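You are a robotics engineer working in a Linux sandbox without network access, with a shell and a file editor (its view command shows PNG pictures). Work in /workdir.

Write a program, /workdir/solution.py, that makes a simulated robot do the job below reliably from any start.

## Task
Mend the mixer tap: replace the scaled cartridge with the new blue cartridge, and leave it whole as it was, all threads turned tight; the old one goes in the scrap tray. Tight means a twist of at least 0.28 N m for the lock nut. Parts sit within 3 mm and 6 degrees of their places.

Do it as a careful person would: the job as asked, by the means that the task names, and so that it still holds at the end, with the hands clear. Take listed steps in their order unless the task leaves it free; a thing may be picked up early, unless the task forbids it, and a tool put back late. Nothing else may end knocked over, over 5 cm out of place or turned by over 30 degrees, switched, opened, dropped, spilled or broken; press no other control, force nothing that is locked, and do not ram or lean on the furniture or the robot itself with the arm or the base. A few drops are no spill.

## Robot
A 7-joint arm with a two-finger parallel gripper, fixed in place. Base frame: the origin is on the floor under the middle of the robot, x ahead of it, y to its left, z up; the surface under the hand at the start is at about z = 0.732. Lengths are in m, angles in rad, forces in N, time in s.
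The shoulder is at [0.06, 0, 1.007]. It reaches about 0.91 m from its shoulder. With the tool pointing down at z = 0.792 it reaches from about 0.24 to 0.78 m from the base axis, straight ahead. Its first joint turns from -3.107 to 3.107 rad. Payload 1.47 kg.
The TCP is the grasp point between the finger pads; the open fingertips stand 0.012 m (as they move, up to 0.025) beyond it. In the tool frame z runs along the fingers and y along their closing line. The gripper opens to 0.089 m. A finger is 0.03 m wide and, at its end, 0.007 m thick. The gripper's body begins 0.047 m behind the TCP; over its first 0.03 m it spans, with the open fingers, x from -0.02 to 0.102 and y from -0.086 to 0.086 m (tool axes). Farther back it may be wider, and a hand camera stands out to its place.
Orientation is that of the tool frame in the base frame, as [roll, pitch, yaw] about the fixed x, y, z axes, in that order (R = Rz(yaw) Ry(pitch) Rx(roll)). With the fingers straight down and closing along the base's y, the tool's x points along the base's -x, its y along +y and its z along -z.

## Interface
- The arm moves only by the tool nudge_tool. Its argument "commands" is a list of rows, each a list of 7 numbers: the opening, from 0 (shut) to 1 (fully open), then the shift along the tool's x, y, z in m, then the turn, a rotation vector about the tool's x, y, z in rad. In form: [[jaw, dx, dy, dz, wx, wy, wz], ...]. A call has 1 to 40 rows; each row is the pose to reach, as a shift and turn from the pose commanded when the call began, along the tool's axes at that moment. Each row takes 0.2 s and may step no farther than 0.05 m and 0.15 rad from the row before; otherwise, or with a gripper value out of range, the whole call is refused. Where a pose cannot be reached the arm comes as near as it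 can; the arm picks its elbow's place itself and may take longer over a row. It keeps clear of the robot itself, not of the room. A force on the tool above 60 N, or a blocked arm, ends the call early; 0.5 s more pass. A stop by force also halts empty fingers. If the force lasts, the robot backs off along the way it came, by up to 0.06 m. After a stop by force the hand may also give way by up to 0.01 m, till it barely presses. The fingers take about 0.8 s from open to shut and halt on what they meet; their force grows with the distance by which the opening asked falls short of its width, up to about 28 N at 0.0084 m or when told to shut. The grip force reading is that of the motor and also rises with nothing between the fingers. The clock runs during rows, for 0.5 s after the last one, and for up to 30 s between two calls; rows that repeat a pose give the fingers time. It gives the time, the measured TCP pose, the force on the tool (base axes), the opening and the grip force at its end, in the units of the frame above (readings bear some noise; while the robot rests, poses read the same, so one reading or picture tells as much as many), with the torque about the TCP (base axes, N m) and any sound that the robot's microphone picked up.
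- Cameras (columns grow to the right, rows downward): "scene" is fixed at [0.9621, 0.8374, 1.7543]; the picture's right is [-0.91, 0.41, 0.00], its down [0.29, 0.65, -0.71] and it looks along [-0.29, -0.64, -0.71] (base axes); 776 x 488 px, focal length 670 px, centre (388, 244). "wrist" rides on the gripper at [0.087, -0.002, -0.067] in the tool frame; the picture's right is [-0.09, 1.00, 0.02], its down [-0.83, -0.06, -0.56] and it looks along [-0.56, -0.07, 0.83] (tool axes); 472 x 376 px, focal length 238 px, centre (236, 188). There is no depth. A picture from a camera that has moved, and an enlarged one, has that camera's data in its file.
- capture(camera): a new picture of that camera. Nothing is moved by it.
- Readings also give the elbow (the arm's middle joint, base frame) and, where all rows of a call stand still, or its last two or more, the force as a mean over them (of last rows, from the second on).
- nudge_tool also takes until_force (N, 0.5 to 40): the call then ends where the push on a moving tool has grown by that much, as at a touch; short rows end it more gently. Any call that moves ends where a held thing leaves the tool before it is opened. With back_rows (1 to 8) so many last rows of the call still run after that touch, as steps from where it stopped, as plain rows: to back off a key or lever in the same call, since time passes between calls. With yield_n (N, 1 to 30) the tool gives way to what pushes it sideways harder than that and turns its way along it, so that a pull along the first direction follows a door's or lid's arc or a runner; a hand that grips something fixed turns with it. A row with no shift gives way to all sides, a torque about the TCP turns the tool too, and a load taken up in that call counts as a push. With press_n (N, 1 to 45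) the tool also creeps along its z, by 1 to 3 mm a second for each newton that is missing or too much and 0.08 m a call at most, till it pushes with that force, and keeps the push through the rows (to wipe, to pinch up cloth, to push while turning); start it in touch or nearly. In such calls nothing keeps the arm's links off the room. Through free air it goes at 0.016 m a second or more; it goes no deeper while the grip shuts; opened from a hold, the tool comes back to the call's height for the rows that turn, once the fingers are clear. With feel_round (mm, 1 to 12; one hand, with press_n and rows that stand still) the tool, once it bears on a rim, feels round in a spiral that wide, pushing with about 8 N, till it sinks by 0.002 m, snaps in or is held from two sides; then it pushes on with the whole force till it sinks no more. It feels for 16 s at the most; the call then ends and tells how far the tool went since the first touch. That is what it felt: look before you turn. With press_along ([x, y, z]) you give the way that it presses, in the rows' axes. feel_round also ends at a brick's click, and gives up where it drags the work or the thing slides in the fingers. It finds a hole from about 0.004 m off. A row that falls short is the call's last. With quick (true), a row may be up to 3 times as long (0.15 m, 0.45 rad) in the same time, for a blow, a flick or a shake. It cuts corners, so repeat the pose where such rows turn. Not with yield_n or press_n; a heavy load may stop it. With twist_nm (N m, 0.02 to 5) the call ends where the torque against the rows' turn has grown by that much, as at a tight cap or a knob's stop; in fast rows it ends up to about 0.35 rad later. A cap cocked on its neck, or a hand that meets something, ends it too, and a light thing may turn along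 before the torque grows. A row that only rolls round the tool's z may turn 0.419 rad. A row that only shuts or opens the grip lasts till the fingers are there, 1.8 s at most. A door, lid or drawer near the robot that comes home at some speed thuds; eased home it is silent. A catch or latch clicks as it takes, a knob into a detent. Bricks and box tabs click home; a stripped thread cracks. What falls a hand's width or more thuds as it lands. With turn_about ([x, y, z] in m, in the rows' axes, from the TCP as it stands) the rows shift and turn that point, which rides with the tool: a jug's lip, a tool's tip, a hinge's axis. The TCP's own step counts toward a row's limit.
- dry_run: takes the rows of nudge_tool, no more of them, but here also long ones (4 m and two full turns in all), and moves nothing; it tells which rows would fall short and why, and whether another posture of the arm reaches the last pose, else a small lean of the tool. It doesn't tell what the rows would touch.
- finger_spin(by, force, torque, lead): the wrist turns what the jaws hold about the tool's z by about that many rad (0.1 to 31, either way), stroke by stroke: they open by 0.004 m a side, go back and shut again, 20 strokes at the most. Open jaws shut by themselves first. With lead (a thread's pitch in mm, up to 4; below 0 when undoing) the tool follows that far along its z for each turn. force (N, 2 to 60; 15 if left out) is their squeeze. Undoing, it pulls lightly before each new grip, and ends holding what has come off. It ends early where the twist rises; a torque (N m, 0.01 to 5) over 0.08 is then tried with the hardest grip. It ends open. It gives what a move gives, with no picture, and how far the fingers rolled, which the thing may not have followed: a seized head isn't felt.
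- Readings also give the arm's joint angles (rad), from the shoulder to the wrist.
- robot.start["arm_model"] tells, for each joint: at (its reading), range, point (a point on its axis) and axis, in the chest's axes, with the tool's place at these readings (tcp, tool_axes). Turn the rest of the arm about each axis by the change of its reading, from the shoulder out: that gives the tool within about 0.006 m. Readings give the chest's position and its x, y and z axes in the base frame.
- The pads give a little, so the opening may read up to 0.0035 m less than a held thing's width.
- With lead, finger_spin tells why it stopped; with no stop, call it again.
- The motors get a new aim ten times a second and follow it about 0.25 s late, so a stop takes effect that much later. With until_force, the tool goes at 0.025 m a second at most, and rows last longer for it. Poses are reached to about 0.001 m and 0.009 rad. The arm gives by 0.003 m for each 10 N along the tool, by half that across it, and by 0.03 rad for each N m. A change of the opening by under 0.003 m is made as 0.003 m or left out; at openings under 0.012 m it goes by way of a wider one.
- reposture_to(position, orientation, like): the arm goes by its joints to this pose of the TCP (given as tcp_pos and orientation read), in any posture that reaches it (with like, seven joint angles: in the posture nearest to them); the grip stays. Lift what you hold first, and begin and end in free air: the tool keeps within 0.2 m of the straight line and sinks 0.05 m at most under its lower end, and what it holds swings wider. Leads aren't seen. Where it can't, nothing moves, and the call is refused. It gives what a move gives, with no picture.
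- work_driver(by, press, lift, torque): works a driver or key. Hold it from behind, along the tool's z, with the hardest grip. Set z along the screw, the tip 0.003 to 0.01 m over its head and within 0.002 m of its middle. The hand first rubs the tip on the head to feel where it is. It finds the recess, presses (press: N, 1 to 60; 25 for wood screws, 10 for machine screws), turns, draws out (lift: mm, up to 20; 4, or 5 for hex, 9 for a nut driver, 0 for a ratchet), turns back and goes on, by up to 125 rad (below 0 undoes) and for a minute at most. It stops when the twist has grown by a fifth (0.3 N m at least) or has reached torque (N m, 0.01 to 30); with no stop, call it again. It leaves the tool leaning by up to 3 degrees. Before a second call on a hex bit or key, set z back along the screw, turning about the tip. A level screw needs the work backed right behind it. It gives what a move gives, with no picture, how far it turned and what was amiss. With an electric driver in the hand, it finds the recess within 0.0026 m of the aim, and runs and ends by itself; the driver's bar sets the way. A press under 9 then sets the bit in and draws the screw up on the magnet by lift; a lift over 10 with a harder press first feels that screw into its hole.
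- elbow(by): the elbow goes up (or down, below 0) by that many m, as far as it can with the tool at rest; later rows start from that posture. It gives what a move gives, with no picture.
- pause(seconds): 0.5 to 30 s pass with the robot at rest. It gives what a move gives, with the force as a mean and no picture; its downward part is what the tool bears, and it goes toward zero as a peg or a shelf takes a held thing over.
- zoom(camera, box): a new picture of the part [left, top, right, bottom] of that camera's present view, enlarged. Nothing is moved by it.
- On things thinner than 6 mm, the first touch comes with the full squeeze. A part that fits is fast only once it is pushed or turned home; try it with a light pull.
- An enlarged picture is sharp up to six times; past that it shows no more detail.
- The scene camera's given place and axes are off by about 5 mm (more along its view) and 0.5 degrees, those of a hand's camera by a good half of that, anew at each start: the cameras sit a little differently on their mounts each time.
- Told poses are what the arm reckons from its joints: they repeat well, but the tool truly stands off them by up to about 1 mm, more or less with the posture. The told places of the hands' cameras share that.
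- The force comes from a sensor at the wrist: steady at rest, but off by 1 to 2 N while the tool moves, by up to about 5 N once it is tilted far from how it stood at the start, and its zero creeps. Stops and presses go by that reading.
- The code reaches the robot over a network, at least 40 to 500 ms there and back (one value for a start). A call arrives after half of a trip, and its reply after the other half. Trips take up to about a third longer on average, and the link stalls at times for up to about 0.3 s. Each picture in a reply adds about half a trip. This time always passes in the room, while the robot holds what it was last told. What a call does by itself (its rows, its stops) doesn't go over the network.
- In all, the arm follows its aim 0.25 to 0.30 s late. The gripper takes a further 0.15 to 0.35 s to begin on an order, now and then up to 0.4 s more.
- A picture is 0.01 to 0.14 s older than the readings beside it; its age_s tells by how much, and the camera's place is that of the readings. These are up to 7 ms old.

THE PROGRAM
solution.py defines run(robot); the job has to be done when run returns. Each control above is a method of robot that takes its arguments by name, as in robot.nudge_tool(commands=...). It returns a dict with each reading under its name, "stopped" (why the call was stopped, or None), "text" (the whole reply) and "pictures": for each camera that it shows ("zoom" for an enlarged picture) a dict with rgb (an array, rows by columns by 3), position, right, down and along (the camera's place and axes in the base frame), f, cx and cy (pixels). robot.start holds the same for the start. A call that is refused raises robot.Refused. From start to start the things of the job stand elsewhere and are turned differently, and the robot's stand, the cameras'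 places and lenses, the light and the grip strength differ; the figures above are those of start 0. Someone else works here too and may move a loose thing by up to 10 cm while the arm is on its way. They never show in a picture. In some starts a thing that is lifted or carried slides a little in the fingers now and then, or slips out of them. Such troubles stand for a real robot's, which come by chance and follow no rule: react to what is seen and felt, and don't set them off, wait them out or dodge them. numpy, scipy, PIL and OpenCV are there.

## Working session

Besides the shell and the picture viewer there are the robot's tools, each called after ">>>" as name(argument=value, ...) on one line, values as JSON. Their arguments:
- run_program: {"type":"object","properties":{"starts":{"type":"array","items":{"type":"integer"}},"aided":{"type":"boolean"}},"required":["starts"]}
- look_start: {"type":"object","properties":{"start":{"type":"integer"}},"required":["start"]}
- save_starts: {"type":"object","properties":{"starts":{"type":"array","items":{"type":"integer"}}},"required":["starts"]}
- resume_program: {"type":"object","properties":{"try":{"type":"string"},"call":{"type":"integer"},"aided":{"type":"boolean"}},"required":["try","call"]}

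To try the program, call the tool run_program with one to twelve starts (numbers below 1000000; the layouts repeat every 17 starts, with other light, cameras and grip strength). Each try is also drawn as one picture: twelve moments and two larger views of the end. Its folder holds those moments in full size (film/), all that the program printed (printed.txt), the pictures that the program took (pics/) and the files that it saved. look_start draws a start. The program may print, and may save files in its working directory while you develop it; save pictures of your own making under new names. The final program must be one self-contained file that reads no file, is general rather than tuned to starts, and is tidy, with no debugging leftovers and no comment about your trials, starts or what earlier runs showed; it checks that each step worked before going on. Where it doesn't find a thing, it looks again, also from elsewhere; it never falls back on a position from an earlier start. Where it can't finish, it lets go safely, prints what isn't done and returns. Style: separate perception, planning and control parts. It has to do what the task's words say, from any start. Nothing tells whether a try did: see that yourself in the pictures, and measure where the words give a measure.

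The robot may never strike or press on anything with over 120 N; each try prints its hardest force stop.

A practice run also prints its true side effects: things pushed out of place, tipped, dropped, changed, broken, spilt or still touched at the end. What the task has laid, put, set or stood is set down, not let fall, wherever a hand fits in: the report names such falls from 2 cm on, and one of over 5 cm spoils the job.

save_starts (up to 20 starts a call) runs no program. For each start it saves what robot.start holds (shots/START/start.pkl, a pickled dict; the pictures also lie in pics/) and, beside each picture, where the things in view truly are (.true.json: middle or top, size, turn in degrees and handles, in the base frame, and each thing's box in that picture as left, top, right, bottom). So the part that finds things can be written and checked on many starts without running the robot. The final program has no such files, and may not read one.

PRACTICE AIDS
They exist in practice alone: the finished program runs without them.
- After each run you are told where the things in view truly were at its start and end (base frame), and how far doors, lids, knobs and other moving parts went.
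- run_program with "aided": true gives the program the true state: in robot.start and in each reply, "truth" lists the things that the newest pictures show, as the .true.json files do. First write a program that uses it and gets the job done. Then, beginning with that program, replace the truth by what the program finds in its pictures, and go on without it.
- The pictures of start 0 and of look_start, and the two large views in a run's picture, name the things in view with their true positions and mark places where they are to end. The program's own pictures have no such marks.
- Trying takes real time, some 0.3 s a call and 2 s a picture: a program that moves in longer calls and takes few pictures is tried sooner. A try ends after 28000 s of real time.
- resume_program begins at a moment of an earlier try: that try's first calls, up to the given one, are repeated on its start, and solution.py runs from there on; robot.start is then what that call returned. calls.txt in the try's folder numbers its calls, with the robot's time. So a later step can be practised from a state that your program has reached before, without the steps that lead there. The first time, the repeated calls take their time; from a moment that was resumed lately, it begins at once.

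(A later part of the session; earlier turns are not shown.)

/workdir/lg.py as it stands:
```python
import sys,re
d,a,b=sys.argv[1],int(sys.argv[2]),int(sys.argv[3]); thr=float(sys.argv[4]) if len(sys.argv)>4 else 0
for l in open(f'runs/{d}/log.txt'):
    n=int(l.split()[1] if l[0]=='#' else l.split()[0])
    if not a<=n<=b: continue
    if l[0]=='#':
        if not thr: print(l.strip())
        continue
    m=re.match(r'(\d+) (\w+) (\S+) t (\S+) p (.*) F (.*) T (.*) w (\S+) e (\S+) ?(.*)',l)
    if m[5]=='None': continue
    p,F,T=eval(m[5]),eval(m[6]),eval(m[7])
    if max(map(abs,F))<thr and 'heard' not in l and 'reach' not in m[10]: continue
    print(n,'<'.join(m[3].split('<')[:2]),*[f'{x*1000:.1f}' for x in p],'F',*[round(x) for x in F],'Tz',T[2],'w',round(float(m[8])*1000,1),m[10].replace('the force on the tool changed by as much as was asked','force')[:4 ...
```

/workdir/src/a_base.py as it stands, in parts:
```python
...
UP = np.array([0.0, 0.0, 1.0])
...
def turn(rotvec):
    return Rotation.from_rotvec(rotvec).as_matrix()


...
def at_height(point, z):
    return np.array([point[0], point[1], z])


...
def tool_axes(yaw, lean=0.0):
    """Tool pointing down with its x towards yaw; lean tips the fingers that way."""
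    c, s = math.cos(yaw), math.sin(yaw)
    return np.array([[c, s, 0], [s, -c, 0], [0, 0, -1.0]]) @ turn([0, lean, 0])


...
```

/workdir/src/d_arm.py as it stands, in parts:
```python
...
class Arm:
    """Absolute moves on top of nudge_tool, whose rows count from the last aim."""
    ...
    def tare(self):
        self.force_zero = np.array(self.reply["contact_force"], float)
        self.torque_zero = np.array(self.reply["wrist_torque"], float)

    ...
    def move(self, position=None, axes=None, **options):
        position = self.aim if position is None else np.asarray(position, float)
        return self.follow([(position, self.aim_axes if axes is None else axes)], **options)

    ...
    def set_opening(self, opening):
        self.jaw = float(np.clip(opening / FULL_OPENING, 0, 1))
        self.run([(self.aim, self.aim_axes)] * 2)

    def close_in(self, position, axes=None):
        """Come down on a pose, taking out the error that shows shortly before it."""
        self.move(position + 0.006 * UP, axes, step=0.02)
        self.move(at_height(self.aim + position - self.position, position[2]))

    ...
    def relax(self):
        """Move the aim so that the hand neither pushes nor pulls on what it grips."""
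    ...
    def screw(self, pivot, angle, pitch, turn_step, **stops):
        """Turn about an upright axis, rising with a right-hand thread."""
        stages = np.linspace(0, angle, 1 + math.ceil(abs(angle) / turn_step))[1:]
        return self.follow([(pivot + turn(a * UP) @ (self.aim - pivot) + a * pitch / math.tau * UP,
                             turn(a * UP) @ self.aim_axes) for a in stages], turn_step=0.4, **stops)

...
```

View /workdir/pics/a.png

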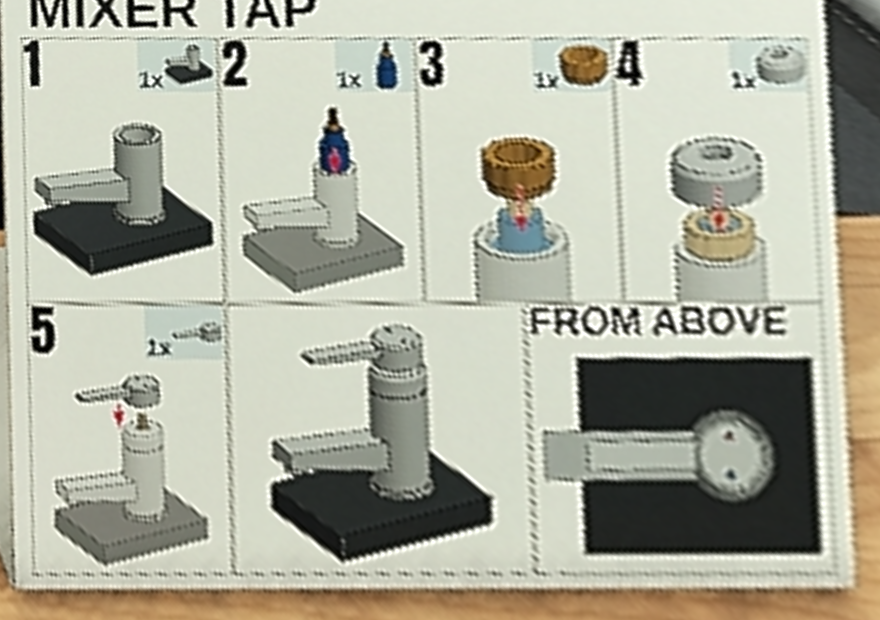

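```bash
cd /workdir && sed -n 174,182p runs/024_start207/calls.txt; grep -n "^17[6-9] " runs/024_start207/log.txt | cut -c1-90; cat > src/x_t.py <<'E'
def run(robot):
    arm=Arm(robot); arm.jaw=0; arm.aim_axes=tool_axes(arm.yaw)
    def show(t):
        print(t,np.round(arm.position*1000,1),round(math.degrees(arm.yaw)),arm.force,arm.torque,arm.opening,arm.reply['stopped'] or '',[l for l in arm.reply['text'].split('\n') if 'heard' in l])
    def tr():
        T={t['name']:t for t in robot.capture(camera='wrist')['truth']}
        print('   ',[(k[:6],T[k]['centre'],T[k]['yaw'],T[k]['tilt']) for k in('mixer tap','scaled cartridge') if k in T])
    show('s'); tr()
    piv=arm.position
    arm.move(arm.aim+.004*UP,step=.002); show('pull')
    for k in range(4):
        arm.screw(piv,(-1)**k*-0.5,0,0.1); show('tw'); tr()
E
cat src/a_base.py src/a_parts.py src/d_arm.py src/x_t.py > solution.py
```

```text
174 250.1 s nudge_tool
175 250.9 s nudge_tool
176 251.8 s nudge_tool
177 253.4 s nudge_tool
178 253.5 s zoom
179 254.8 s nudge_tool
180 256.1 s nudge_tool
181 257.3 s nudge_tool
182 259.3 s nudge_tool
182:176 nudge close_in<reach_for<pull_off t 251.8 p [0.5915, 0.1226, 0.8845] F [-0.1, -0.3
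183:177 nudge set_opening<grip<pull_off t 253.4 p [0.5913, 0.1229, 0.8848] F [-1.9, -1.0, 
184:178 zoom look_at<see_in_hand<pull_off t None p None F None T None w None e 0 
185:179 nudge slide<pull_off t 254.8 p [0.591, 0.1229, 0.8849] F [2.6, 0.4, -8.4] T [0.03,
```

>>> resume_program(try="024_start207", call=177, aided=true)

```text
start 207: the program ran to its end; ended at 262 s after 10 calls; force stops 0; side effects: tap worn is still touched; picture: runs/025_start207/film.png
truly, at the start (base frame, m): blue cartridge middle [0.601, 0.42, 0.78], turned 77.0 degrees; cover dome middle [0.592, 0.123, 0.868], turned 175.0 degrees; tap lever middle [0.595, 0.158, 0.894], turned 175.0 degrees; scrap tray top [0.625, -0.054, 0.741], turned -34.0 degrees; mixer tap leaflet middle [0.366, 0.104, 0.86], turned 102.0 degrees; mixer tap middle [0.595, 0.156, 0.797], turned 175.0 degrees; scrap tray middle [0.625, -0.054, 0.748], turned -34.0 degrees; green work board middle [0.627, 0.166, 0.732], turned 103.0 degrees
truly, at the end (base frame, m): blue cartridge middle [0.601, 0.42, 0.78], turned 77.0 degrees; lock nut middle [0.711, 0.179, 0.747], turned 125.0 degrees; cover dome middle [0.672, 0.299, 0.748], turned 139.0 degrees; tap lever middle [0.753, 0.052, 0.75], turned 30.0 degrees; scaled cartridge middle [0.592, 0.123, 0.858], turned 161.0 degrees; scrap tray top [0.625, -0.054, 0.741], turned -34.0 degrees; mixer tap middle [0.595, 0.155, 0.797], turned 173.0 degrees; green work board middle [0.627, 0.166, 0.732], turned 103.0 degrees; scrap tray middle [0.625, -0.054, 0.748], turned -34.0 degrees; mixer tap leaflet middle [0.366, 0.104, 0.86], turned 102.0 degrees
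s [591.5 122.9 884.6] 85 [-1.9 -1.   0.7] [ 0.05 -0.06 -0.01] 0.0247  []
    [('mixer ', [0.595, 0.155, 0.797], 174.0, 0), ('scaled', [0.592, 0.123, 0.855], 174.0, 0)]
pull [591.5 122.9 884.7] 85 [-0.6  1.1 -8.9] [ 0.09 -0.11 -0.03] 0.0247  []
tw [592.1 123.2 887.9] 56 [-2.3 -0.3 -3.7] [ 0.01 -0.01  0.21] 0.0247  []
    [('mixer ', [0.595, 0.155, 0.797], 173.0, 0), ('scaled', [0.592, 0.123, 0.858], 146.0, 0)]
tw [592.3 122.8 888.4] 85 [-1.3  0.3 -0.6] [ 0.07 -0.1  -0.4 ] 0.0245  []
    [('mixer ', [0.595, 0.155, 0.797], 173.0, 0), ('scaled', [0.592, 0.123, 0.858], 162.0, 0)]
tw [592.2 123.1 888.2] 56 [-0.1  0.4 -0.6] [ 0.04 -0.07  0.28] 0.0245  []
    [('mixer ', [0.595, 0.155, 0.797], 173.0, 0), ('scaled', [0.592, 0.123, 0.858], 137.0, 0)]
tw [592.1 123.1 888.2] 85 [-1.2 -0.1 -1. ] [ 0.06 -0.17 -0.3 ] 0.0245  []
    [('mixer ', [0.595, 0.155, 0.797], 173.0, 0), ('scaled', [0.592, 0.123, 0.858], 161.0, 0)]
```

```bash
cd /workdir && python3 lg.py 024_start201 236 272 | cut -c1-80 | awk 'NR%2==1' ; cat > src/x_t.py <<'E'
def run(robot):
    arm=Arm(robot); arm.aim_axes=tool_axes(arm.yaw)
    def show(t):
        print(t,np.round(arm.position*1000,1),round(math.degrees(arm.yaw)),np.round(arm.force),np.round(arm.torque,2),arm.opening,arm.reply['stopped'] or '',*[l for l in arm.reply['text'].split('\n') if 'heard' in l],end=' ')
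        T={t['name']:t for t in robot.capture(camera='wrist')['truth']}
        print([(T[k]['centre'][2],T[k]['yaw'],T[k]['tilt']) for k in('mixer tap','blue cartridge') if k in T]); return T
    T=show('s'); c=np.array(T['blue cartridge']['centre']); zb=.736; s=1.01
    g=at_height(c,zb+.123*s+.025); yaw=arm.yaw; R=tool_axes(yaw)
    def regrip():
        arm.set_opening(.045); arm.move(g+.01*UP,R); arm.close_in(g,R); arm.tare(); arm.set_opening(0); arm.relax()
    arm.move(at_height(g,arm.aim[2])); regrip()
    arm.move(arm.aim+.003*UP,step=.002); show('pull')
    for k in range(2):
        arm.screw(g,(-1)**k*-0.5,0,0.1); show('tw')
    for name,ax,amp in (('rockx',R[:,0],.02),('rockx',R[:,0],.04),('rocky',R[:,1],.03)):
        regrip(); arm.move(arm.aim+.004*UP,step=.002)
        piv=at_height(arm.aim,zb+.09); p0,R0=arm.aim,arm.aim_axes
        def ps(a): return (piv+turn(a*ax)@(p0-piv),turn(a*ax)@R0)
        arm.run([ps(amp)]*2); show(name+'+')
        arm.run([ps(a) for a in (-amp,-amp,amp,amp)*9]+[ps(0)]); show(name)
E
cat src/a_base.py src/a_parts.py src/d_arm.py src/x_t.py > solution.py
```

```text
236 relax<insert_cartridge 431.1 459.7 884.0 F 1 3 -1 Tz -0.01 w 25.1 
238 relax<insert_cartridge 431.2 460.0 883.9 F -1 -3 1 Tz 0.03 w 25.1 
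# 239 cartridge in [-0.001   0.0007 -0.0429]
241 insert_cartridge 430.0 460.3 951.6 F 0 0 -1 Tz 0.02 w 42.9 
243 sweep<travel 475.0 434.7 952.7 F 0 0 0 Tz 0.01 w 42.9 
245 set_opening<track_tap 474.7 434.8 952.4 F 0 0 0 Tz 0.01 w 88.8 
248 sweep<insert_cartridge 432.1 459.6 951.6 F 0 0 0 Tz 0.0 w 88.8 
250 close_in<touch 430.8 460.7 941.6 F 0 0 0 Tz 0.01 w 0.0 
252 feel_down<touch 432.2 460.7 926.3 F 0 0 0 Tz 0.01 w 0.0 stopped in row 8: fo
254 press_home<insert_cartridge 432.2 460.2 926.6 F 0 0 0 Tz 0.01 w 0.0 
256 slide<press_home 432.0 460.2 926.2 F 0 -2 12 Tz 0.02 w 0.0 
258 slide<press_home 431.9 460.1 926.1 F -1 -3 22 Tz 0.03 w 0.0 
260 slide<press_home 431.4 460.9 925.1 F 0 -2 31 Tz 0.0 w 0.0 
262 set_opening<touch 430.9 460.4 931.4 F 0 0 0 Tz 0.01 w 0.0 
264 close_in<touch 431.1 460.6 927.7 F 0 0 0 Tz 0.01 w 0.0 
266 touch<press_home 431.2 460.6 936.5 F 0 0 0 Tz 0.01 w 0.0 
267 travel<track_tap 431.4 460.9 952.8 F 0 0 0 Tz 0.01 w 0.0 
269 track_tap 474.7 435.4 951.6 F 0 0 0 Tz 0.01 w 0.0 
# 271 tap [-0.0007  0.0002  0.    ] -0.3058
```

>>> resume_program(try="024_start201", call=271, aided=true)

```text
start 201: the program ran to its end; ended at 417 s after 46 calls; force stops 0; side effects: tap cartridge is still touched; picture: runs/026_start201/film.png
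truly, at the start (base frame, m): blue cartridge middle [0.223, 0.634, 0.779], turned -7.0 degrees; cover dome middle [0.431, 0.461, 0.868], turned -121.0 degrees; tap lever middle [0.4, 0.479, 0.895], turned -121.0 degrees; scrap tray top [0.539, 0.305, 0.74], turned -34.0 degrees; scrap tray middle [0.539, 0.305, 0.747], turned -34.0 degrees; mixer tap leaflet middle [0.245, 0.308, 0.859], turned 136.0 degrees; mixer tap middle [0.402, 0.477, 0.797], turned -121.0 degrees; green work board middle [0.432, 0.507, 0.731], turned 139.0 degrees
truly, at the end (base frame, m): blue cartridge middle [0.431, 0.46, 0.871], turned 68.0 degrees; lock nut middle [0.666, 0.297, 0.736], turned 11.0 degrees; cover dome middle [0.348, 0.617, 0.747], turned 178.0 degrees; tap lever middle [0.591, 0.467, 0.749], turned 174.0 degrees; scaled cartridge middle [0.539, 0.305, 0.783], turned 123.0 degrees; scrap tray top [0.539, 0.306, 0.74], turned -34.0 degrees; mixer tap middle [0.402, 0.477, 0.797], turned -121.0 degrees; green work board middle [0.432, 0.507, 0.731], turned 139.0 degrees; scrap tray middle [0.539, 0.306, 0.747], turned -34.0 degrees; mixer tap leaflet middle [0.245, 0.308, 0.859], turned 136.0 degrees
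s [474.8 435.3 951.5] 149 [-0. -0. -0.] [ 0.03 -0.01  0.01] 0.0888  [(0.797, -121.0, 0), (0.858, 67.0, 1)]
pull [430.1 460.9 885.6] 149 [ 1.  2. -6.] [ 0.   -0.07  0.06] 0.0251  [(0.797, -121.0, 0), (0.858, 67.0, 1)]
tw [430.9 461.4 887.9] 121 [-0. -0. -4.] [ 0.   -0.04  0.29] 0.0251  [(0.797, -121.0, 0), (0.86, 39.0, 1)]
tw [430.6 461.5 888.5] 149 [-0. -0. -0.] [-0.06 -0.02 -0.32] 0.0251  [(0.797, -121.0, 0), (0.861, 67.0, 1)]
rockx+ [430.7 461.6 885.8] 149 [  1.   0. -10.] [ 0.18 -0.01 -0.04] 0.0251  [(0.797, -121.0, 0), (0.861, 66.0, 1)]
rockx [430.1 461.4 889.2] 149 [ 2.  2. -1.] [-0.05  0.09  0.02] 0.0251  [(0.797, -121.0, 0), (0.864, 67.0, 1)]
rockx+ [430.9 462.7 887.5] 149 [-2. -3. -7.] [ 0.09 -0.06 -0.02] 0.0251  [(0.797, -121.0, 0), (0.865, 66.0, 2)]
rockx [430.4 461.2 890.6] 149 [ 2.  2. -0.] [-0.23  0.08  0.05] 0.0251  [(0.797, -121.0, 0), (0.868, 66.0, 1)]
rocky+ [431. 460. 886.] 149 [ 0.  3. -6.] [ 0.15 -0.12  0.01] 0.0365  [(0.797, -121.0, 0), (0.868, 67.0, 0)]
rocky [431.  460.1 888.2] 149 [ 1.  1. -4.] [0.11 0.06 0.02] 0.0365  [(0.797, -121.0, 0), (0.871, 68.0, 1)]
```

```bash
cd /workdir && ls -la && wc -l src/* *.py && cat build.sh && cat src/a_base.py src/a_parts.py
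```

```text
total 108
drwxr-xr-x  8 agent agent  4096 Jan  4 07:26 .
drwxr-xr-x 22 root  root   4096 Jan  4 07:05 ..
drwxr-xr-x  2 agent agent  4096 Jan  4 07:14 __pycache__
-rwxr-xr-x  1 agent agent   165 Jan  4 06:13 build.sh
-rw-r--r--  1 agent agent   851 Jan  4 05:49 dev.py
-rw-r--r--  1 agent agent   820 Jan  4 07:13 lg.py
-rw-r--r--  1 agent agent  1084 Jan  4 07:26 lib.py
-rw-r--r--  1 agent agent   694 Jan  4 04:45 mont.py
drwxr-xr-x  2 agent agent  4096 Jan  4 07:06 pics
drwxr-xr-x 41 agent agent  4096 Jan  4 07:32 runs
drwxr-xr-x 58 agent agent  4096 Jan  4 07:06 shots
-rw-r--r--  1 agent agent 17061 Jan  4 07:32 solution.py
drwxr-xr-x  2 agent agent  4096 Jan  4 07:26 src
drwxr-xr-x  3 agent agent  4096 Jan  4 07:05 start0
-rw-r--r--  1 agent agent  1485 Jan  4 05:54 t1.py
-rw-r--r--  1 agent agent  1549 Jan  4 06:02 t2.py
-rw-r--r--  1 agent agent   593 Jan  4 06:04 t3.py
-rw-r--r--  1 agent agent  1916 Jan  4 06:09 t4.py
-rw-r--r--  1 agent agent  2235 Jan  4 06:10 t5.py
-rw-r--r--  1 agent agent   570 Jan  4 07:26 t6.py
-rw-r--r--  1 agent agent   993 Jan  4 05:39 x1.py
-rw-r--r--  1 agent agent  3862 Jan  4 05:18 xlib.py
  129 src/a_base.py
   59 src/a_parts.py
   80 src/b_dots.py
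  112 src/b_map.py
  107 src/c_plan.py
  210 src/d_arm.py
  351 src/e_job.py
    1 src/order.txt
   69 src/x_aided.py
   51 src/x_collect.py
   20 src/x_t.py
   23 dev.py
   13 lg.py
   22 lib.py
   14 mont.py
  418 solution.py
   24 t1.py
   32 t2.py
    7 t3.py
   22 t4.py
   31 t5.py
   12 t6.py
   30 x1.py
   75 xlib.py
 1912 total
#!/bin/bash
cd /workdir/src; cat $(cat order.txt) "$@" > ../solution.py; python3 -m pyflakes ../solution.py 2>/dev/null | head; python3 -m py_compile ../solution.py
"""Replace the cartridge of a mixer tap and put the tap together again.

Parts of the program: geometry, perception, planning, control, and the job.
"""
import math
from dataclasses import dataclass

import cv2
import numpy as np
from scipy import ndimage, optimize
from scipy.spatial.transform import Rotation

# ----------------------------------------------------------------------------
# Geometry
# ----------------------------------------------------------------------------

UP = np.array([0.0, 0.0, 1.0])
SHOULDER = np.array([0.06, 0.0, 1.007])
FULL_OPENING = 0.089
ROUGH_TABLE_Z = 0.732


class Failure(Exception):
    """A step of the job could not be done."""


def unit(v):
    return v / np.linalg.norm(v, axis=-1, keepdims=True)


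def wrap(angle, period=2 * math.pi):
    return (angle + period / 2) % period - period / 2


def heading(angle):
    return np.array([math.cos(angle), math.sin(angle), 0.0])


def turn(rotvec):
    return Rotation.from_rotvec(rotvec).as_matrix()


def turn_between(first, second):
    """Rotation vector (base axes) that takes one orientation to the other."""
    return Rotation.from_matrix(second @ first.T).as_rotvec()


def at_height(point, z):
    return np.array([point[0], point[1], z])


def azimuth(point):
    return math.atan2(point[1] - SHOULDER[1], point[0] - SHOULDER[0])


def radius(point):
    return math.hypot(point[0] - SHOULDER[0], point[1] - SHOULDER[1])


def polar(r, angle, z):
    return at_height(SHOULDER + r * heading(angle), z)


def tool_axes(yaw, lean=0.0):
    """Tool pointing down with its x towards yaw; lean tips the fingers that way."""
    c, s = math.cos(yaw), math.sin(yaw)
    return np.array([[c, s, 0], [s, -c, 0], [0, 0, -1.0]]) @ turn([0, lean, 0])


def finger_length(opening):
    """How far the fingertips stand beyond the TCP."""
    return math.sqrt(0.055 ** 2 - ((opening - 0.017) / 2) ** 2) - 0.0297


class View:
    """A picture with its camera; a hand picture also keeps the tool's pose."""

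    def __init__(self, picture, tool=None):
        self.rgb = np.asarray(picture["rgb"])
        self.f = float(picture["f"])
        self.centre = np.array([picture["cx"], picture["cy"]], float) - 0.5
        self.told_position = np.array(picture["position"], float)
        axes = np.array([picture[k] for k in ("right", "down", "along")], float).T
        self.told_axes = Rotation.from_matrix(axes).as_matrix()
        self.tool = tool
        self.position, self.axes = self.told_position, self.told_axes

    def correct(self, mount_error):
        """Apply a shift and a turn (tool axes) of the hand camera on its bracket."""
        if self.tool is not None:
            axes = self.tool[1]
            self.position = self.told_position + axes @ mount_error[:3]
            self.axes = turn(axes @ mount_error[3:]) @ self.told_axes
        return self

    def depth(self, points):
        return (points - self.position) @ self.axes[:, 2]

    def project(self, points):
        local = (points - self.position) @ self.axes
        return self.centre + self.f * local[..., :2] / np.maximum(local[..., 2:], 1e-3)

    def on_level(self, pixels, z):
        """The points at height z that these pixels show."""
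        flat = (np.asarray(pixels, float) - self.centre) / self.f
        rays = np.concatenate([flat, np.ones_like(flat[..., :1])], -1) @ self.axes.T
        return self.position + rays * (z - self.position[2]) / np.minimum(rays[..., 2:], -1e-3)

    def holds(self, pixels, margin=1):
        rows, cols = self.rgb.shape[:2]
        u, v = pixels[..., 0], pixels[..., 1]
        return (u >= margin) & (v >= margin) & (u < cols - 1 - margin) & (v < rows - 1 - margin)


def sample(image, pixels):
    """Bilinear samples of an image at an array of (column, row) places."""
    grid = np.asarray(pixels, np.float32).reshape(-1, 2)
    width = 1024
    padded = np.zeros((-(-len(grid) // width) * width, 2), np.float32)
    padded[:len(grid)] = grid
    values = cv2.remap(image, padded.reshape(-1, width, 2), None, cv2.INTER_LINEAR,
                       borderMode=cv2.BORDER_REPLICATE)
    values = values.reshape((-1,) + image.shape[2:])[:len(grid)]
    return values.reshape(np.shape(pixels)[:-1] + image.shape[2:])


def blur(image, sigma):
    return cv2.GaussianBlur(np.asarray(image, np.float32), (0, 0), sigma)

# ----------------------------------------------------------------------------
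# The tap's make. Sizes are nominal; the scale of the tap at hand is measured.
# ----------------------------------------------------------------------------

DOT_RADIUS, DOT_GAP = 0.0018, 0.02512
HUB_TOP, RIM = 0.168, 0.120
HANDLE_LENGTH = 0.094
PITCH = 0.0015
BOARD_THICKNESS = 0.010
TRAY_RADIUS, TRAY_HEIGHT, TRAY_FLOOR = 0.068, 0.021, 0.004


@dataclass
class Pose:
    """The middle of a part's underside, and its axes: z up, x along a handle."""
    position: np.ndarray
    axes: np.ndarray

    @staticmethod
    def upright(position, yaw=0.0):
        return Pose(np.array(position, float), turn(yaw * UP))

    @property
    def yaw(self):
        return math.atan2(self.axes[1, 0], self.axes[0, 0])

    @property
    def tilt(self):
        return math.acos(np.clip(self.axes[2, 2], -1, 1))

    def apply(self, points):
        return self.position + np.asarray(points) @ self.axes.T

    def __mul__(self, other):
        return Pose(self.apply(other.position), self.axes @ other.axes)

    def inverse(self):
        return Pose(-self.axes.T @ self.position, self.axes.T)


@dataclass
class Part:
    name: str
    radius: float       # of its widest round
    height: float
    grip_width: float
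    grip_height: float  # of the fingertips over its foot
    seat: float         # height of its foot over the board when it is in place
    pose: Pose = None   # where it was last seen, out of the hand


def make_parts(scale):
    table = [("lever", 0.023, 0.024, 0.046, 0.004, 0.144),
             ("dome", 0.026, 0.022, 0.052, 0.003, 0.120),
             ("nut", 0.0208, 0.020, 0.041, 0.009, 0.114),
             ("old cartridge", 0.018, 0.086, 0.025, 0.048, 0.075),
             ("new cartridge", 0.018, 0.086, 0.025, 0.043, 0.075)]
    return [Part(name, *(scale * size for size in sizes)) for name, *sizes in table]
```

```bash
cd /workdir && cat src/b_dots.py src/b_map.py src/c_plan.py
```

```text
# ----------------------------------------------------------------------------
# Perception
# ----------------------------------------------------------------------------


def log_chroma(rgb):
    level = np.log(np.asarray(rgb, np.float32) + 8)
    return np.stack([level[..., 1] - level[..., 0], level[..., 1] - level[..., 2]], -1)


def find_board(view):
    """The rough pose of the board: the patch of its size that is greener than its border."""
    steps = np.arange(-1.1, 1.1, 0.01)
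    distance = np.hypot(steps[None, :], steps[:, None])
    smooth = blur(view.rgb, 1.5)
    best_score, best = 0.08, None

    def total(image, size):
        return cv2.boxFilter(image, -1, size, normalize=False, borderType=cv2.BORDER_CONSTANT)

    for angle in np.radians(np.arange(0, 180, 7.5)):
        points = (at_height(SHOULDER, ROUGH_TABLE_Z) + steps[None, :, None] * heading(angle)
                  + steps[:, None, None] * heading(angle + math.pi / 2))
        pixels = view.project(points)
        rgb = sample(smooth, pixels)
        lit = (view.holds(pixels) & (rgb.max(-1) > 70)).astype(np.float32)
        green = np.clip(log_chroma(rgb)[..., 0], -0.3, 0.25) * lit
        inside, inside_count = total(green, (53, 27)), total(lit, (53, 27))
        border = total(green, (69, 41)) - total(green, (59, 31))
        border_count = total(lit, (69, 41)) - total(lit, (59, 31))
        score = ((inside / (inside_count + 1) - border / (border_count + 1))
                 * np.minimum(inside_count / 1000, 1) * np.minimum(border_count / 500, 1))
        score[(distance < 0.35) | (distance > 0.9)] = 0
        peak = np.unravel_index(np.argmax(score), score.shape)
        if score[peak] > best_score:
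            best_score, best = score[peak], Pose.upright(points[peak], angle)
    return best


def colour_spots(tint, size):
    """Small spots (pixel radius: size) that stand out of a tint image on all sides."""
    smooth = blur(tint, 0.3 * size + 0.3)
    ring = np.zeros((2 * round(2.0 * size) + 3,) * 2, np.uint8)
    cv2.circle(ring, (len(ring) // 2,) * 2, round(2.0 * size) + 1, 1)
    standout = smooth - cv2.dilate(smooth, ring)
    peaks = (standout >= ndimage.maximum_filter(standout, 2 * round(size) + 1)) & (standout > 8)
    rows, cols = np.nonzero(peaks)
    spots, fine, half = [], blur(tint, 0.7), len(ring) // 2
    for k in np.argsort(-standout[rows, cols])[:12]:
        v, u = rows[k], cols[k]
        if not (half <= v < len(tint) - half and half <= u < tint.shape[1] - half):
            continue
        patch = fine[v - half:v + half + 1, u - half:u + half + 1]
        ground = np.median(patch[ring > 0])
        cover = np.clip(((patch - ground) / (smooth[v, u] - ground) - 0.3) / 0.3, 0, 1)
        labels = ndimage.label(cover > 0)[0]
        cover = cover * (labels == labels[half, half])
        if 0.5 * size ** 2 < cover.sum() < 9 * size ** 2:
            dv, du = ndimage.center_of_mass(cover)
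            spots.append((np.array([u + du - half, v + dv - half]), standout[v, u]))
    return spots


def find_dots(view, near, reach, scale=None):
    """Pixels of the red and the blue dot on the lever's hub, sought near a point."""
    rgb = view.rgb.astype(np.float32)
    size = max(1.5, DOT_RADIUS * (scale or 0.95) * view.f / max(view.depth(near), 0.03))
    reds = colour_spots(rgb[..., 0] - (rgb[..., 1] + rgb[..., 2]) / 2, size)
    blues = colour_spots(rgb[..., 2] - (rgb[..., 0] + rgb[..., 1]) / 2, size)
    best_score, best = 0, None
    for red, red_strength in reds:
        for blue, blue_strength in blues:
            ends = view.on_level([red, blue], near[2])
            gap = np.linalg.norm(ends[0] - ends[1]) / (DOT_GAP * (scale or 0.95))
            score = red_strength * blue_strength
            if (abs(gap - 1) < 0.25 and np.linalg.norm(ends.mean(0) - near) < reach
                    and score > best_score):
                best_score, best = score, np.array([red, blue])
    return best

def lever_dots(hub, yaw, gap):
    across = heading(yaw - math.pi / 2) * gap / 2
    return np.array([hub + across, hub - across])


def calibrate(sightings, guess, hub_z=None):
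    """Fit hub (3), handle yaw, dot gap and the hand camera's mount error (6) to the dots seen."""
    def residuals(x):
        terms = [x[5:8] / 0.004, x[8:] / 0.006, [] if hub_z is None else [(x[2] - hub_z) / 5e-5]]
        for view, pixels in sightings:
            miss = view.correct(x[5:]).project(lever_dots(x[:3], x[3], x[4])) - pixels
            terms.append(miss.ravel() * view.depth(x[:3]) / view.f / 2e-4)
        return np.concatenate(terms)

    return optimize.least_squares(residuals, guess, x_scale=0.001, loss="soft_l1").x


def red_mask(rgb):
    red, green, blue = np.moveaxis(np.asarray(rgb, np.float32), -1, 0)
    return (red > 1.6 * green + 10) & (green - blue < 0.33 * (red - blue))


def blue_mask(rgb):
    red, green, blue = np.moveaxis(np.asarray(rgb, np.float32), -1, 0)
    return (blue > 1.7 * red + 12) & (blue > 1.15 * green + 5)


def coloured_things(view, mask, z, least_area):
    """Middles, at height z, of the patches of a mask; the largest comes first."""
    labels, count = ndimage.label(ndimage.binary_opening(mask))
    found = []
    for index in range(1, count + 1):
        rows, cols = np.nonzero(labels == index)
        if len(rows) < 12:
            continue
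        outline = view.on_level(cv2.convexHull(np.c_[cols, rows].astype(np.float32))[:, 0], z)
        moments = cv2.moments((1000 * outline[:, :2]).astype(np.float32))
        if least_area < moments["m00"] * 1e-6 < 12 * least_area:
            middle = np.array([moments["m10"], moments["m01"]]) / moments["m00"] / 1000
            found.append((moments["m00"], at_height(middle, z)))
    return [middle for _, middle in sorted(found, key=lambda item: -item[0])]


def ground_masks(view, board):
    """Which pixels have the colour of the board, and which that of the table round it."""
    rgb = blur(view.rgb, 1.0)
    chroma, brightness = log_chroma(rgb), rgb.mean(-1)
    pixels = np.moveaxis(np.indices(brightness.shape)[::-1], 0, -1)
    local = np.abs(board.inverse().apply(view.on_level(pixels, board.position[2])))
    beyond = np.maximum(local[..., 0] - 0.28, local[..., 1] - 0.14)
    warmth = chroma[..., 1] - chroma[..., 0]
    on_board = (beyond < -0.03) & (brightness > 60) & (chroma[..., 0] > 0)
    on_table = (beyond > 0.03) & (beyond < 0.2) & (brightness > 60) & (warmth > 0.25)
    masks = []
    for region, spread in ((on_board, (0.14, 0.13)), (on_table, (0.17, 0.24))):
        if region.sum() < 200:
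            masks.append(np.zeros(brightness.shape, bool))
            continue
        typical = np.median(chroma[region], 0)
        masks.append((np.linalg.norm((chroma - typical) / spread, axis=-1) < 1)
                     & (brightness > 0.45 * np.median(brightness[region])))
    green, wood = masks
    greenness = np.median(chroma[green][:, 0]) if green.any() else 0
    warmness = np.median(warmth[wood]) if wood.any() else 0
    return green & (chroma[..., 0] > 0.4 * greenness), wood & (warmth > 0.55 * warmness)


class TableMap:
    """A grid that tells where bare board and bare table were seen."""
    CELL, HALF = 0.004, 150

    def __init__(self, views, board):
        self.board_z = board.position[2]
        self.corner = board.position[:2] - self.CELL * self.HALF
        steps = self.CELL * np.arange(2 * self.HALF + 1)
        self.cells = self.corner + np.stack(np.meshgrid(steps, steps), -1)
        layers = np.zeros((2,) + self.cells.shape[:2], bool)
        for view in views:
            for layer, mask, drop in zip(layers, ground_masks(view, board), (0, BOARD_THICKNESS)):
                level = np.full(layer.shape + (1,), self.board_z - drop)
                pixels = view.project(np.concatenate([self.cells, level], -1))
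                layer |= view.holds(pixels) & (sample(mask.astype(np.float32), pixels) > 0.5)
        self.board = largest_patch(ndimage.binary_opening(layers[0], iterations=2))
        self.table = ndimage.binary_opening(layers[1] & ~self.board, iterations=2)
        self.bare = largest_patch(ndimage.binary_closing(self.board | self.table, iterations=2))
        self.on_board = np.zeros(self.board.shape, np.uint8)
        if self.board.any():
            box = cv2.boxPoints(cv2.minAreaRect(np.argwhere(self.board)[:, ::-1].copy()))
            cv2.fillConvexPoly(self.on_board, np.int32(np.round(box)), 1)

    def read(self, layer, points):
        return sample(layer.astype(np.float32), (points[..., :2] - self.corner) / self.CELL)

    def support(self, point):
        """The height of the ground at a point."""
        return self.board_z - BOARD_THICKNESS * float(self.read(self.on_board, point) < 0.5)

    def distance_from(self, mask):
        """Signed distance from the cells of a mask."""
        return self.CELL * (ndimage.distance_transform_edt(~mask)
                            - ndimage.distance_transform_edt(mask))

    def near_line(self, start, end, reach):
        along = end[:2] - start[:2]
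        share = np.clip((self.cells - start[:2]) @ along / (along @ along + 1e-12), 0, 1)
        return np.linalg.norm(self.cells - start[:2] - share[..., None] * along, axis=-1) < reach


def largest_patch(mask):
    labels, count = ndimage.label(mask)
    return labels == 1 + np.argmax(np.bincount(labels.ravel())[1:]) if count else mask

# ----------------------------------------------------------------------------
# Planning
# ----------------------------------------------------------------------------

WRIST_REACH = 0.612     # from the shoulder, with the elbow still well over the leaflet


def box_points(x_low, x_high, y_half):
    xs = np.linspace(x_low, x_high, 2 + int((x_high - x_low) / 0.02))
    ys = np.linspace(-y_half, y_half, 2 + int(y_half / 0.01))
    return np.array([[x, y, 0] for x in xs for y in ys])


HAND_OUTLINE = box_points(-0.045, 0.11, 0.086)


def wrist_distance(point, lean=0.0):
    """Distance from the shoulder to the wrist, for a tool that leans outwards."""
    out = radius(point) - 0.247 * math.sin(lean) - 0.076 * math.cos(lean)
    up = point[2] + 0.247 * math.cos(lean) - 0.076 * math.sin(lean) - SHOULDER[2]
    return math.hypot(out, up)


def lean_needed(point):
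    for lean in np.radians([0, 10, 15, 20, 25, 30, 35]):
        if wrist_distance(point, lean) < WRIST_REACH + 0.006:
            return float(lean)
    raise Failure("a thing lies out of reach")


class Planner:
    """Chooses spots and tool headings that keep the hand clear of all else."""

    def __init__(self, ground, tap, scale, tray, cartridge):
        self.ground, self.scale = ground, scale
        known = (ground.near_line(tap.apply([-0.02, 0, 0]), tap.apply([0.06, 0, 0]), 0.10)
                 | ground.near_line(tray, tray, TRAY_RADIUS + 0.015)
                 | ground.near_line(cartridge, cartridge, 0.05))
        self.unknown = ~ground.bare & ~known
        self.step_clearance = np.abs(ground.distance_from(ground.on_board > 0))

    def clearances(self, tap, tray, others):
        """Distances from what stands in the way of the hand's body, and of the fingers."""
        ground, scale = self.ground, self.scale
        spout_end = tap.apply([0.105 * scale, 0, 0])
        tall = self.unknown | ground.near_line(tap.position, spout_end, 0.028 * scale)
        local = np.abs((ground.cells - tap.apply([0.02 * scale, 0, 0])[:2]) @ tap.axes[:2, :2])
        low = (local[..., 0] < 0.08 * scale) & (local[..., 1] < 0.064 * scale)
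        if tray is not None:
            low |= ground.near_line(tray, tray, TRAY_RADIUS)
        for part in others:
            far_end = {"lever": [HANDLE_LENGTH * scale - 0.01, 0, 0]}.get(part.name, part.height * UP)
            covered = ground.near_line(part.pose.position, part.pose.apply(far_end), part.radius)
            low |= covered
            if part.height > 0.05:
                tall |= covered
        return ground.distance_from(tall), ground.distance_from(tall | low)

    def room(self, field, spots, yaw_offset, outline):
        """The least clearance of an outline at each spot, turned from the outward heading."""
        yaws = np.arctan2(*(spots - SHOULDER).T[1::-1]) + yaw_offset
        c, s = np.cos(yaws)[:, None], np.sin(yaws)[:, None]
        x, y = outline[:, 0], outline[:, 1]
        points = spots[:, None, :2] + np.stack([c * x - s * y, s * x + c * y], -1)
        return self.ground.read(field, points).min(1)

    def parking_spot(self, part, tap, tray, others):
        """A free and level spot for a part, and the tool's yaw there."""
        tall, low = self.clearances(tap, tray, others)
        cells = self.ground.cells[::2, ::2].reshape(-1, 2)
        spots = np.c_[cells, np.full(len(cells), self.ground.board_z)]
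        distance = np.linalg.norm(spots - tap.position, axis=1)
        radii = np.linalg.norm(cells - SHOULDER[:2], axis=1)
        keep = (distance < 0.48) & (radii > 0.42) & (radii < WRIST_REACH + 0.07)
        keep &= self.ground.read(low, spots) > part.radius
        spots, distance = spots[keep], distance[keep]
        foot = box_points(-part.radius, part.radius, part.radius)
        if part.name == "lever":
            foot = np.vstack([foot, box_points(0, HANDLE_LENGTH * self.scale, 0.012)])
        fingers = np.vstack([foot, box_points(-0.017, 0.017, part.radius + 0.025)])
        comfort = 0.012 * self.ground.read(self.ground.on_board, spots) - 0.05 * distance
        best_score, best = -np.inf, None
        for offset in np.radians(np.arange(-135, 136, 22.5)):
            room = np.min([self.room(tall, spots, offset, HAND_OUTLINE),
                           self.room(low, spots, offset, fingers),
                           self.room(self.step_clearance, spots, offset, foot) * 3 - 0.01], 0)
            score = np.where(room > 0.005, np.minimum(room, 0.035) + comfort, -np.inf)
            if len(score) and score.max() - 0.001 * abs(offset) > best_score:
                best_score, best = score.max() - 0.001 * abs(offset), (spots[score.argmax()], offset)
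        if best is None:
            raise Failure(f"no free spot for the {part.name}")
        spot, offset = best
        return at_height(spot, self.ground.support(spot)), azimuth(spot) + offset

    def approach(self, point, width, tap, tray, others):
        """The tool's yaw and lean for gripping or setting down something round at a point."""
        lean = lean_needed(point)
        tall, low = self.clearances(tap, tray, others)
        fingers = box_points(-0.017, 0.017, width / 2 + 0.02)
        offsets = np.radians(np.arange(-30, 31, 15) if lean else np.arange(-135, 136, 15))
        scores = []
        for offset in offsets:
            room = min(self.room(tall, point[None], offset, HAND_OUTLINE)[0] + 0.01,
                       self.room(low, point[None], offset, fingers)[0] * 2, 0.04)
            scores.append(room - 0.003 * abs(offset))
        return azimuth(point) + offsets[np.argmax(scores)], lean
```

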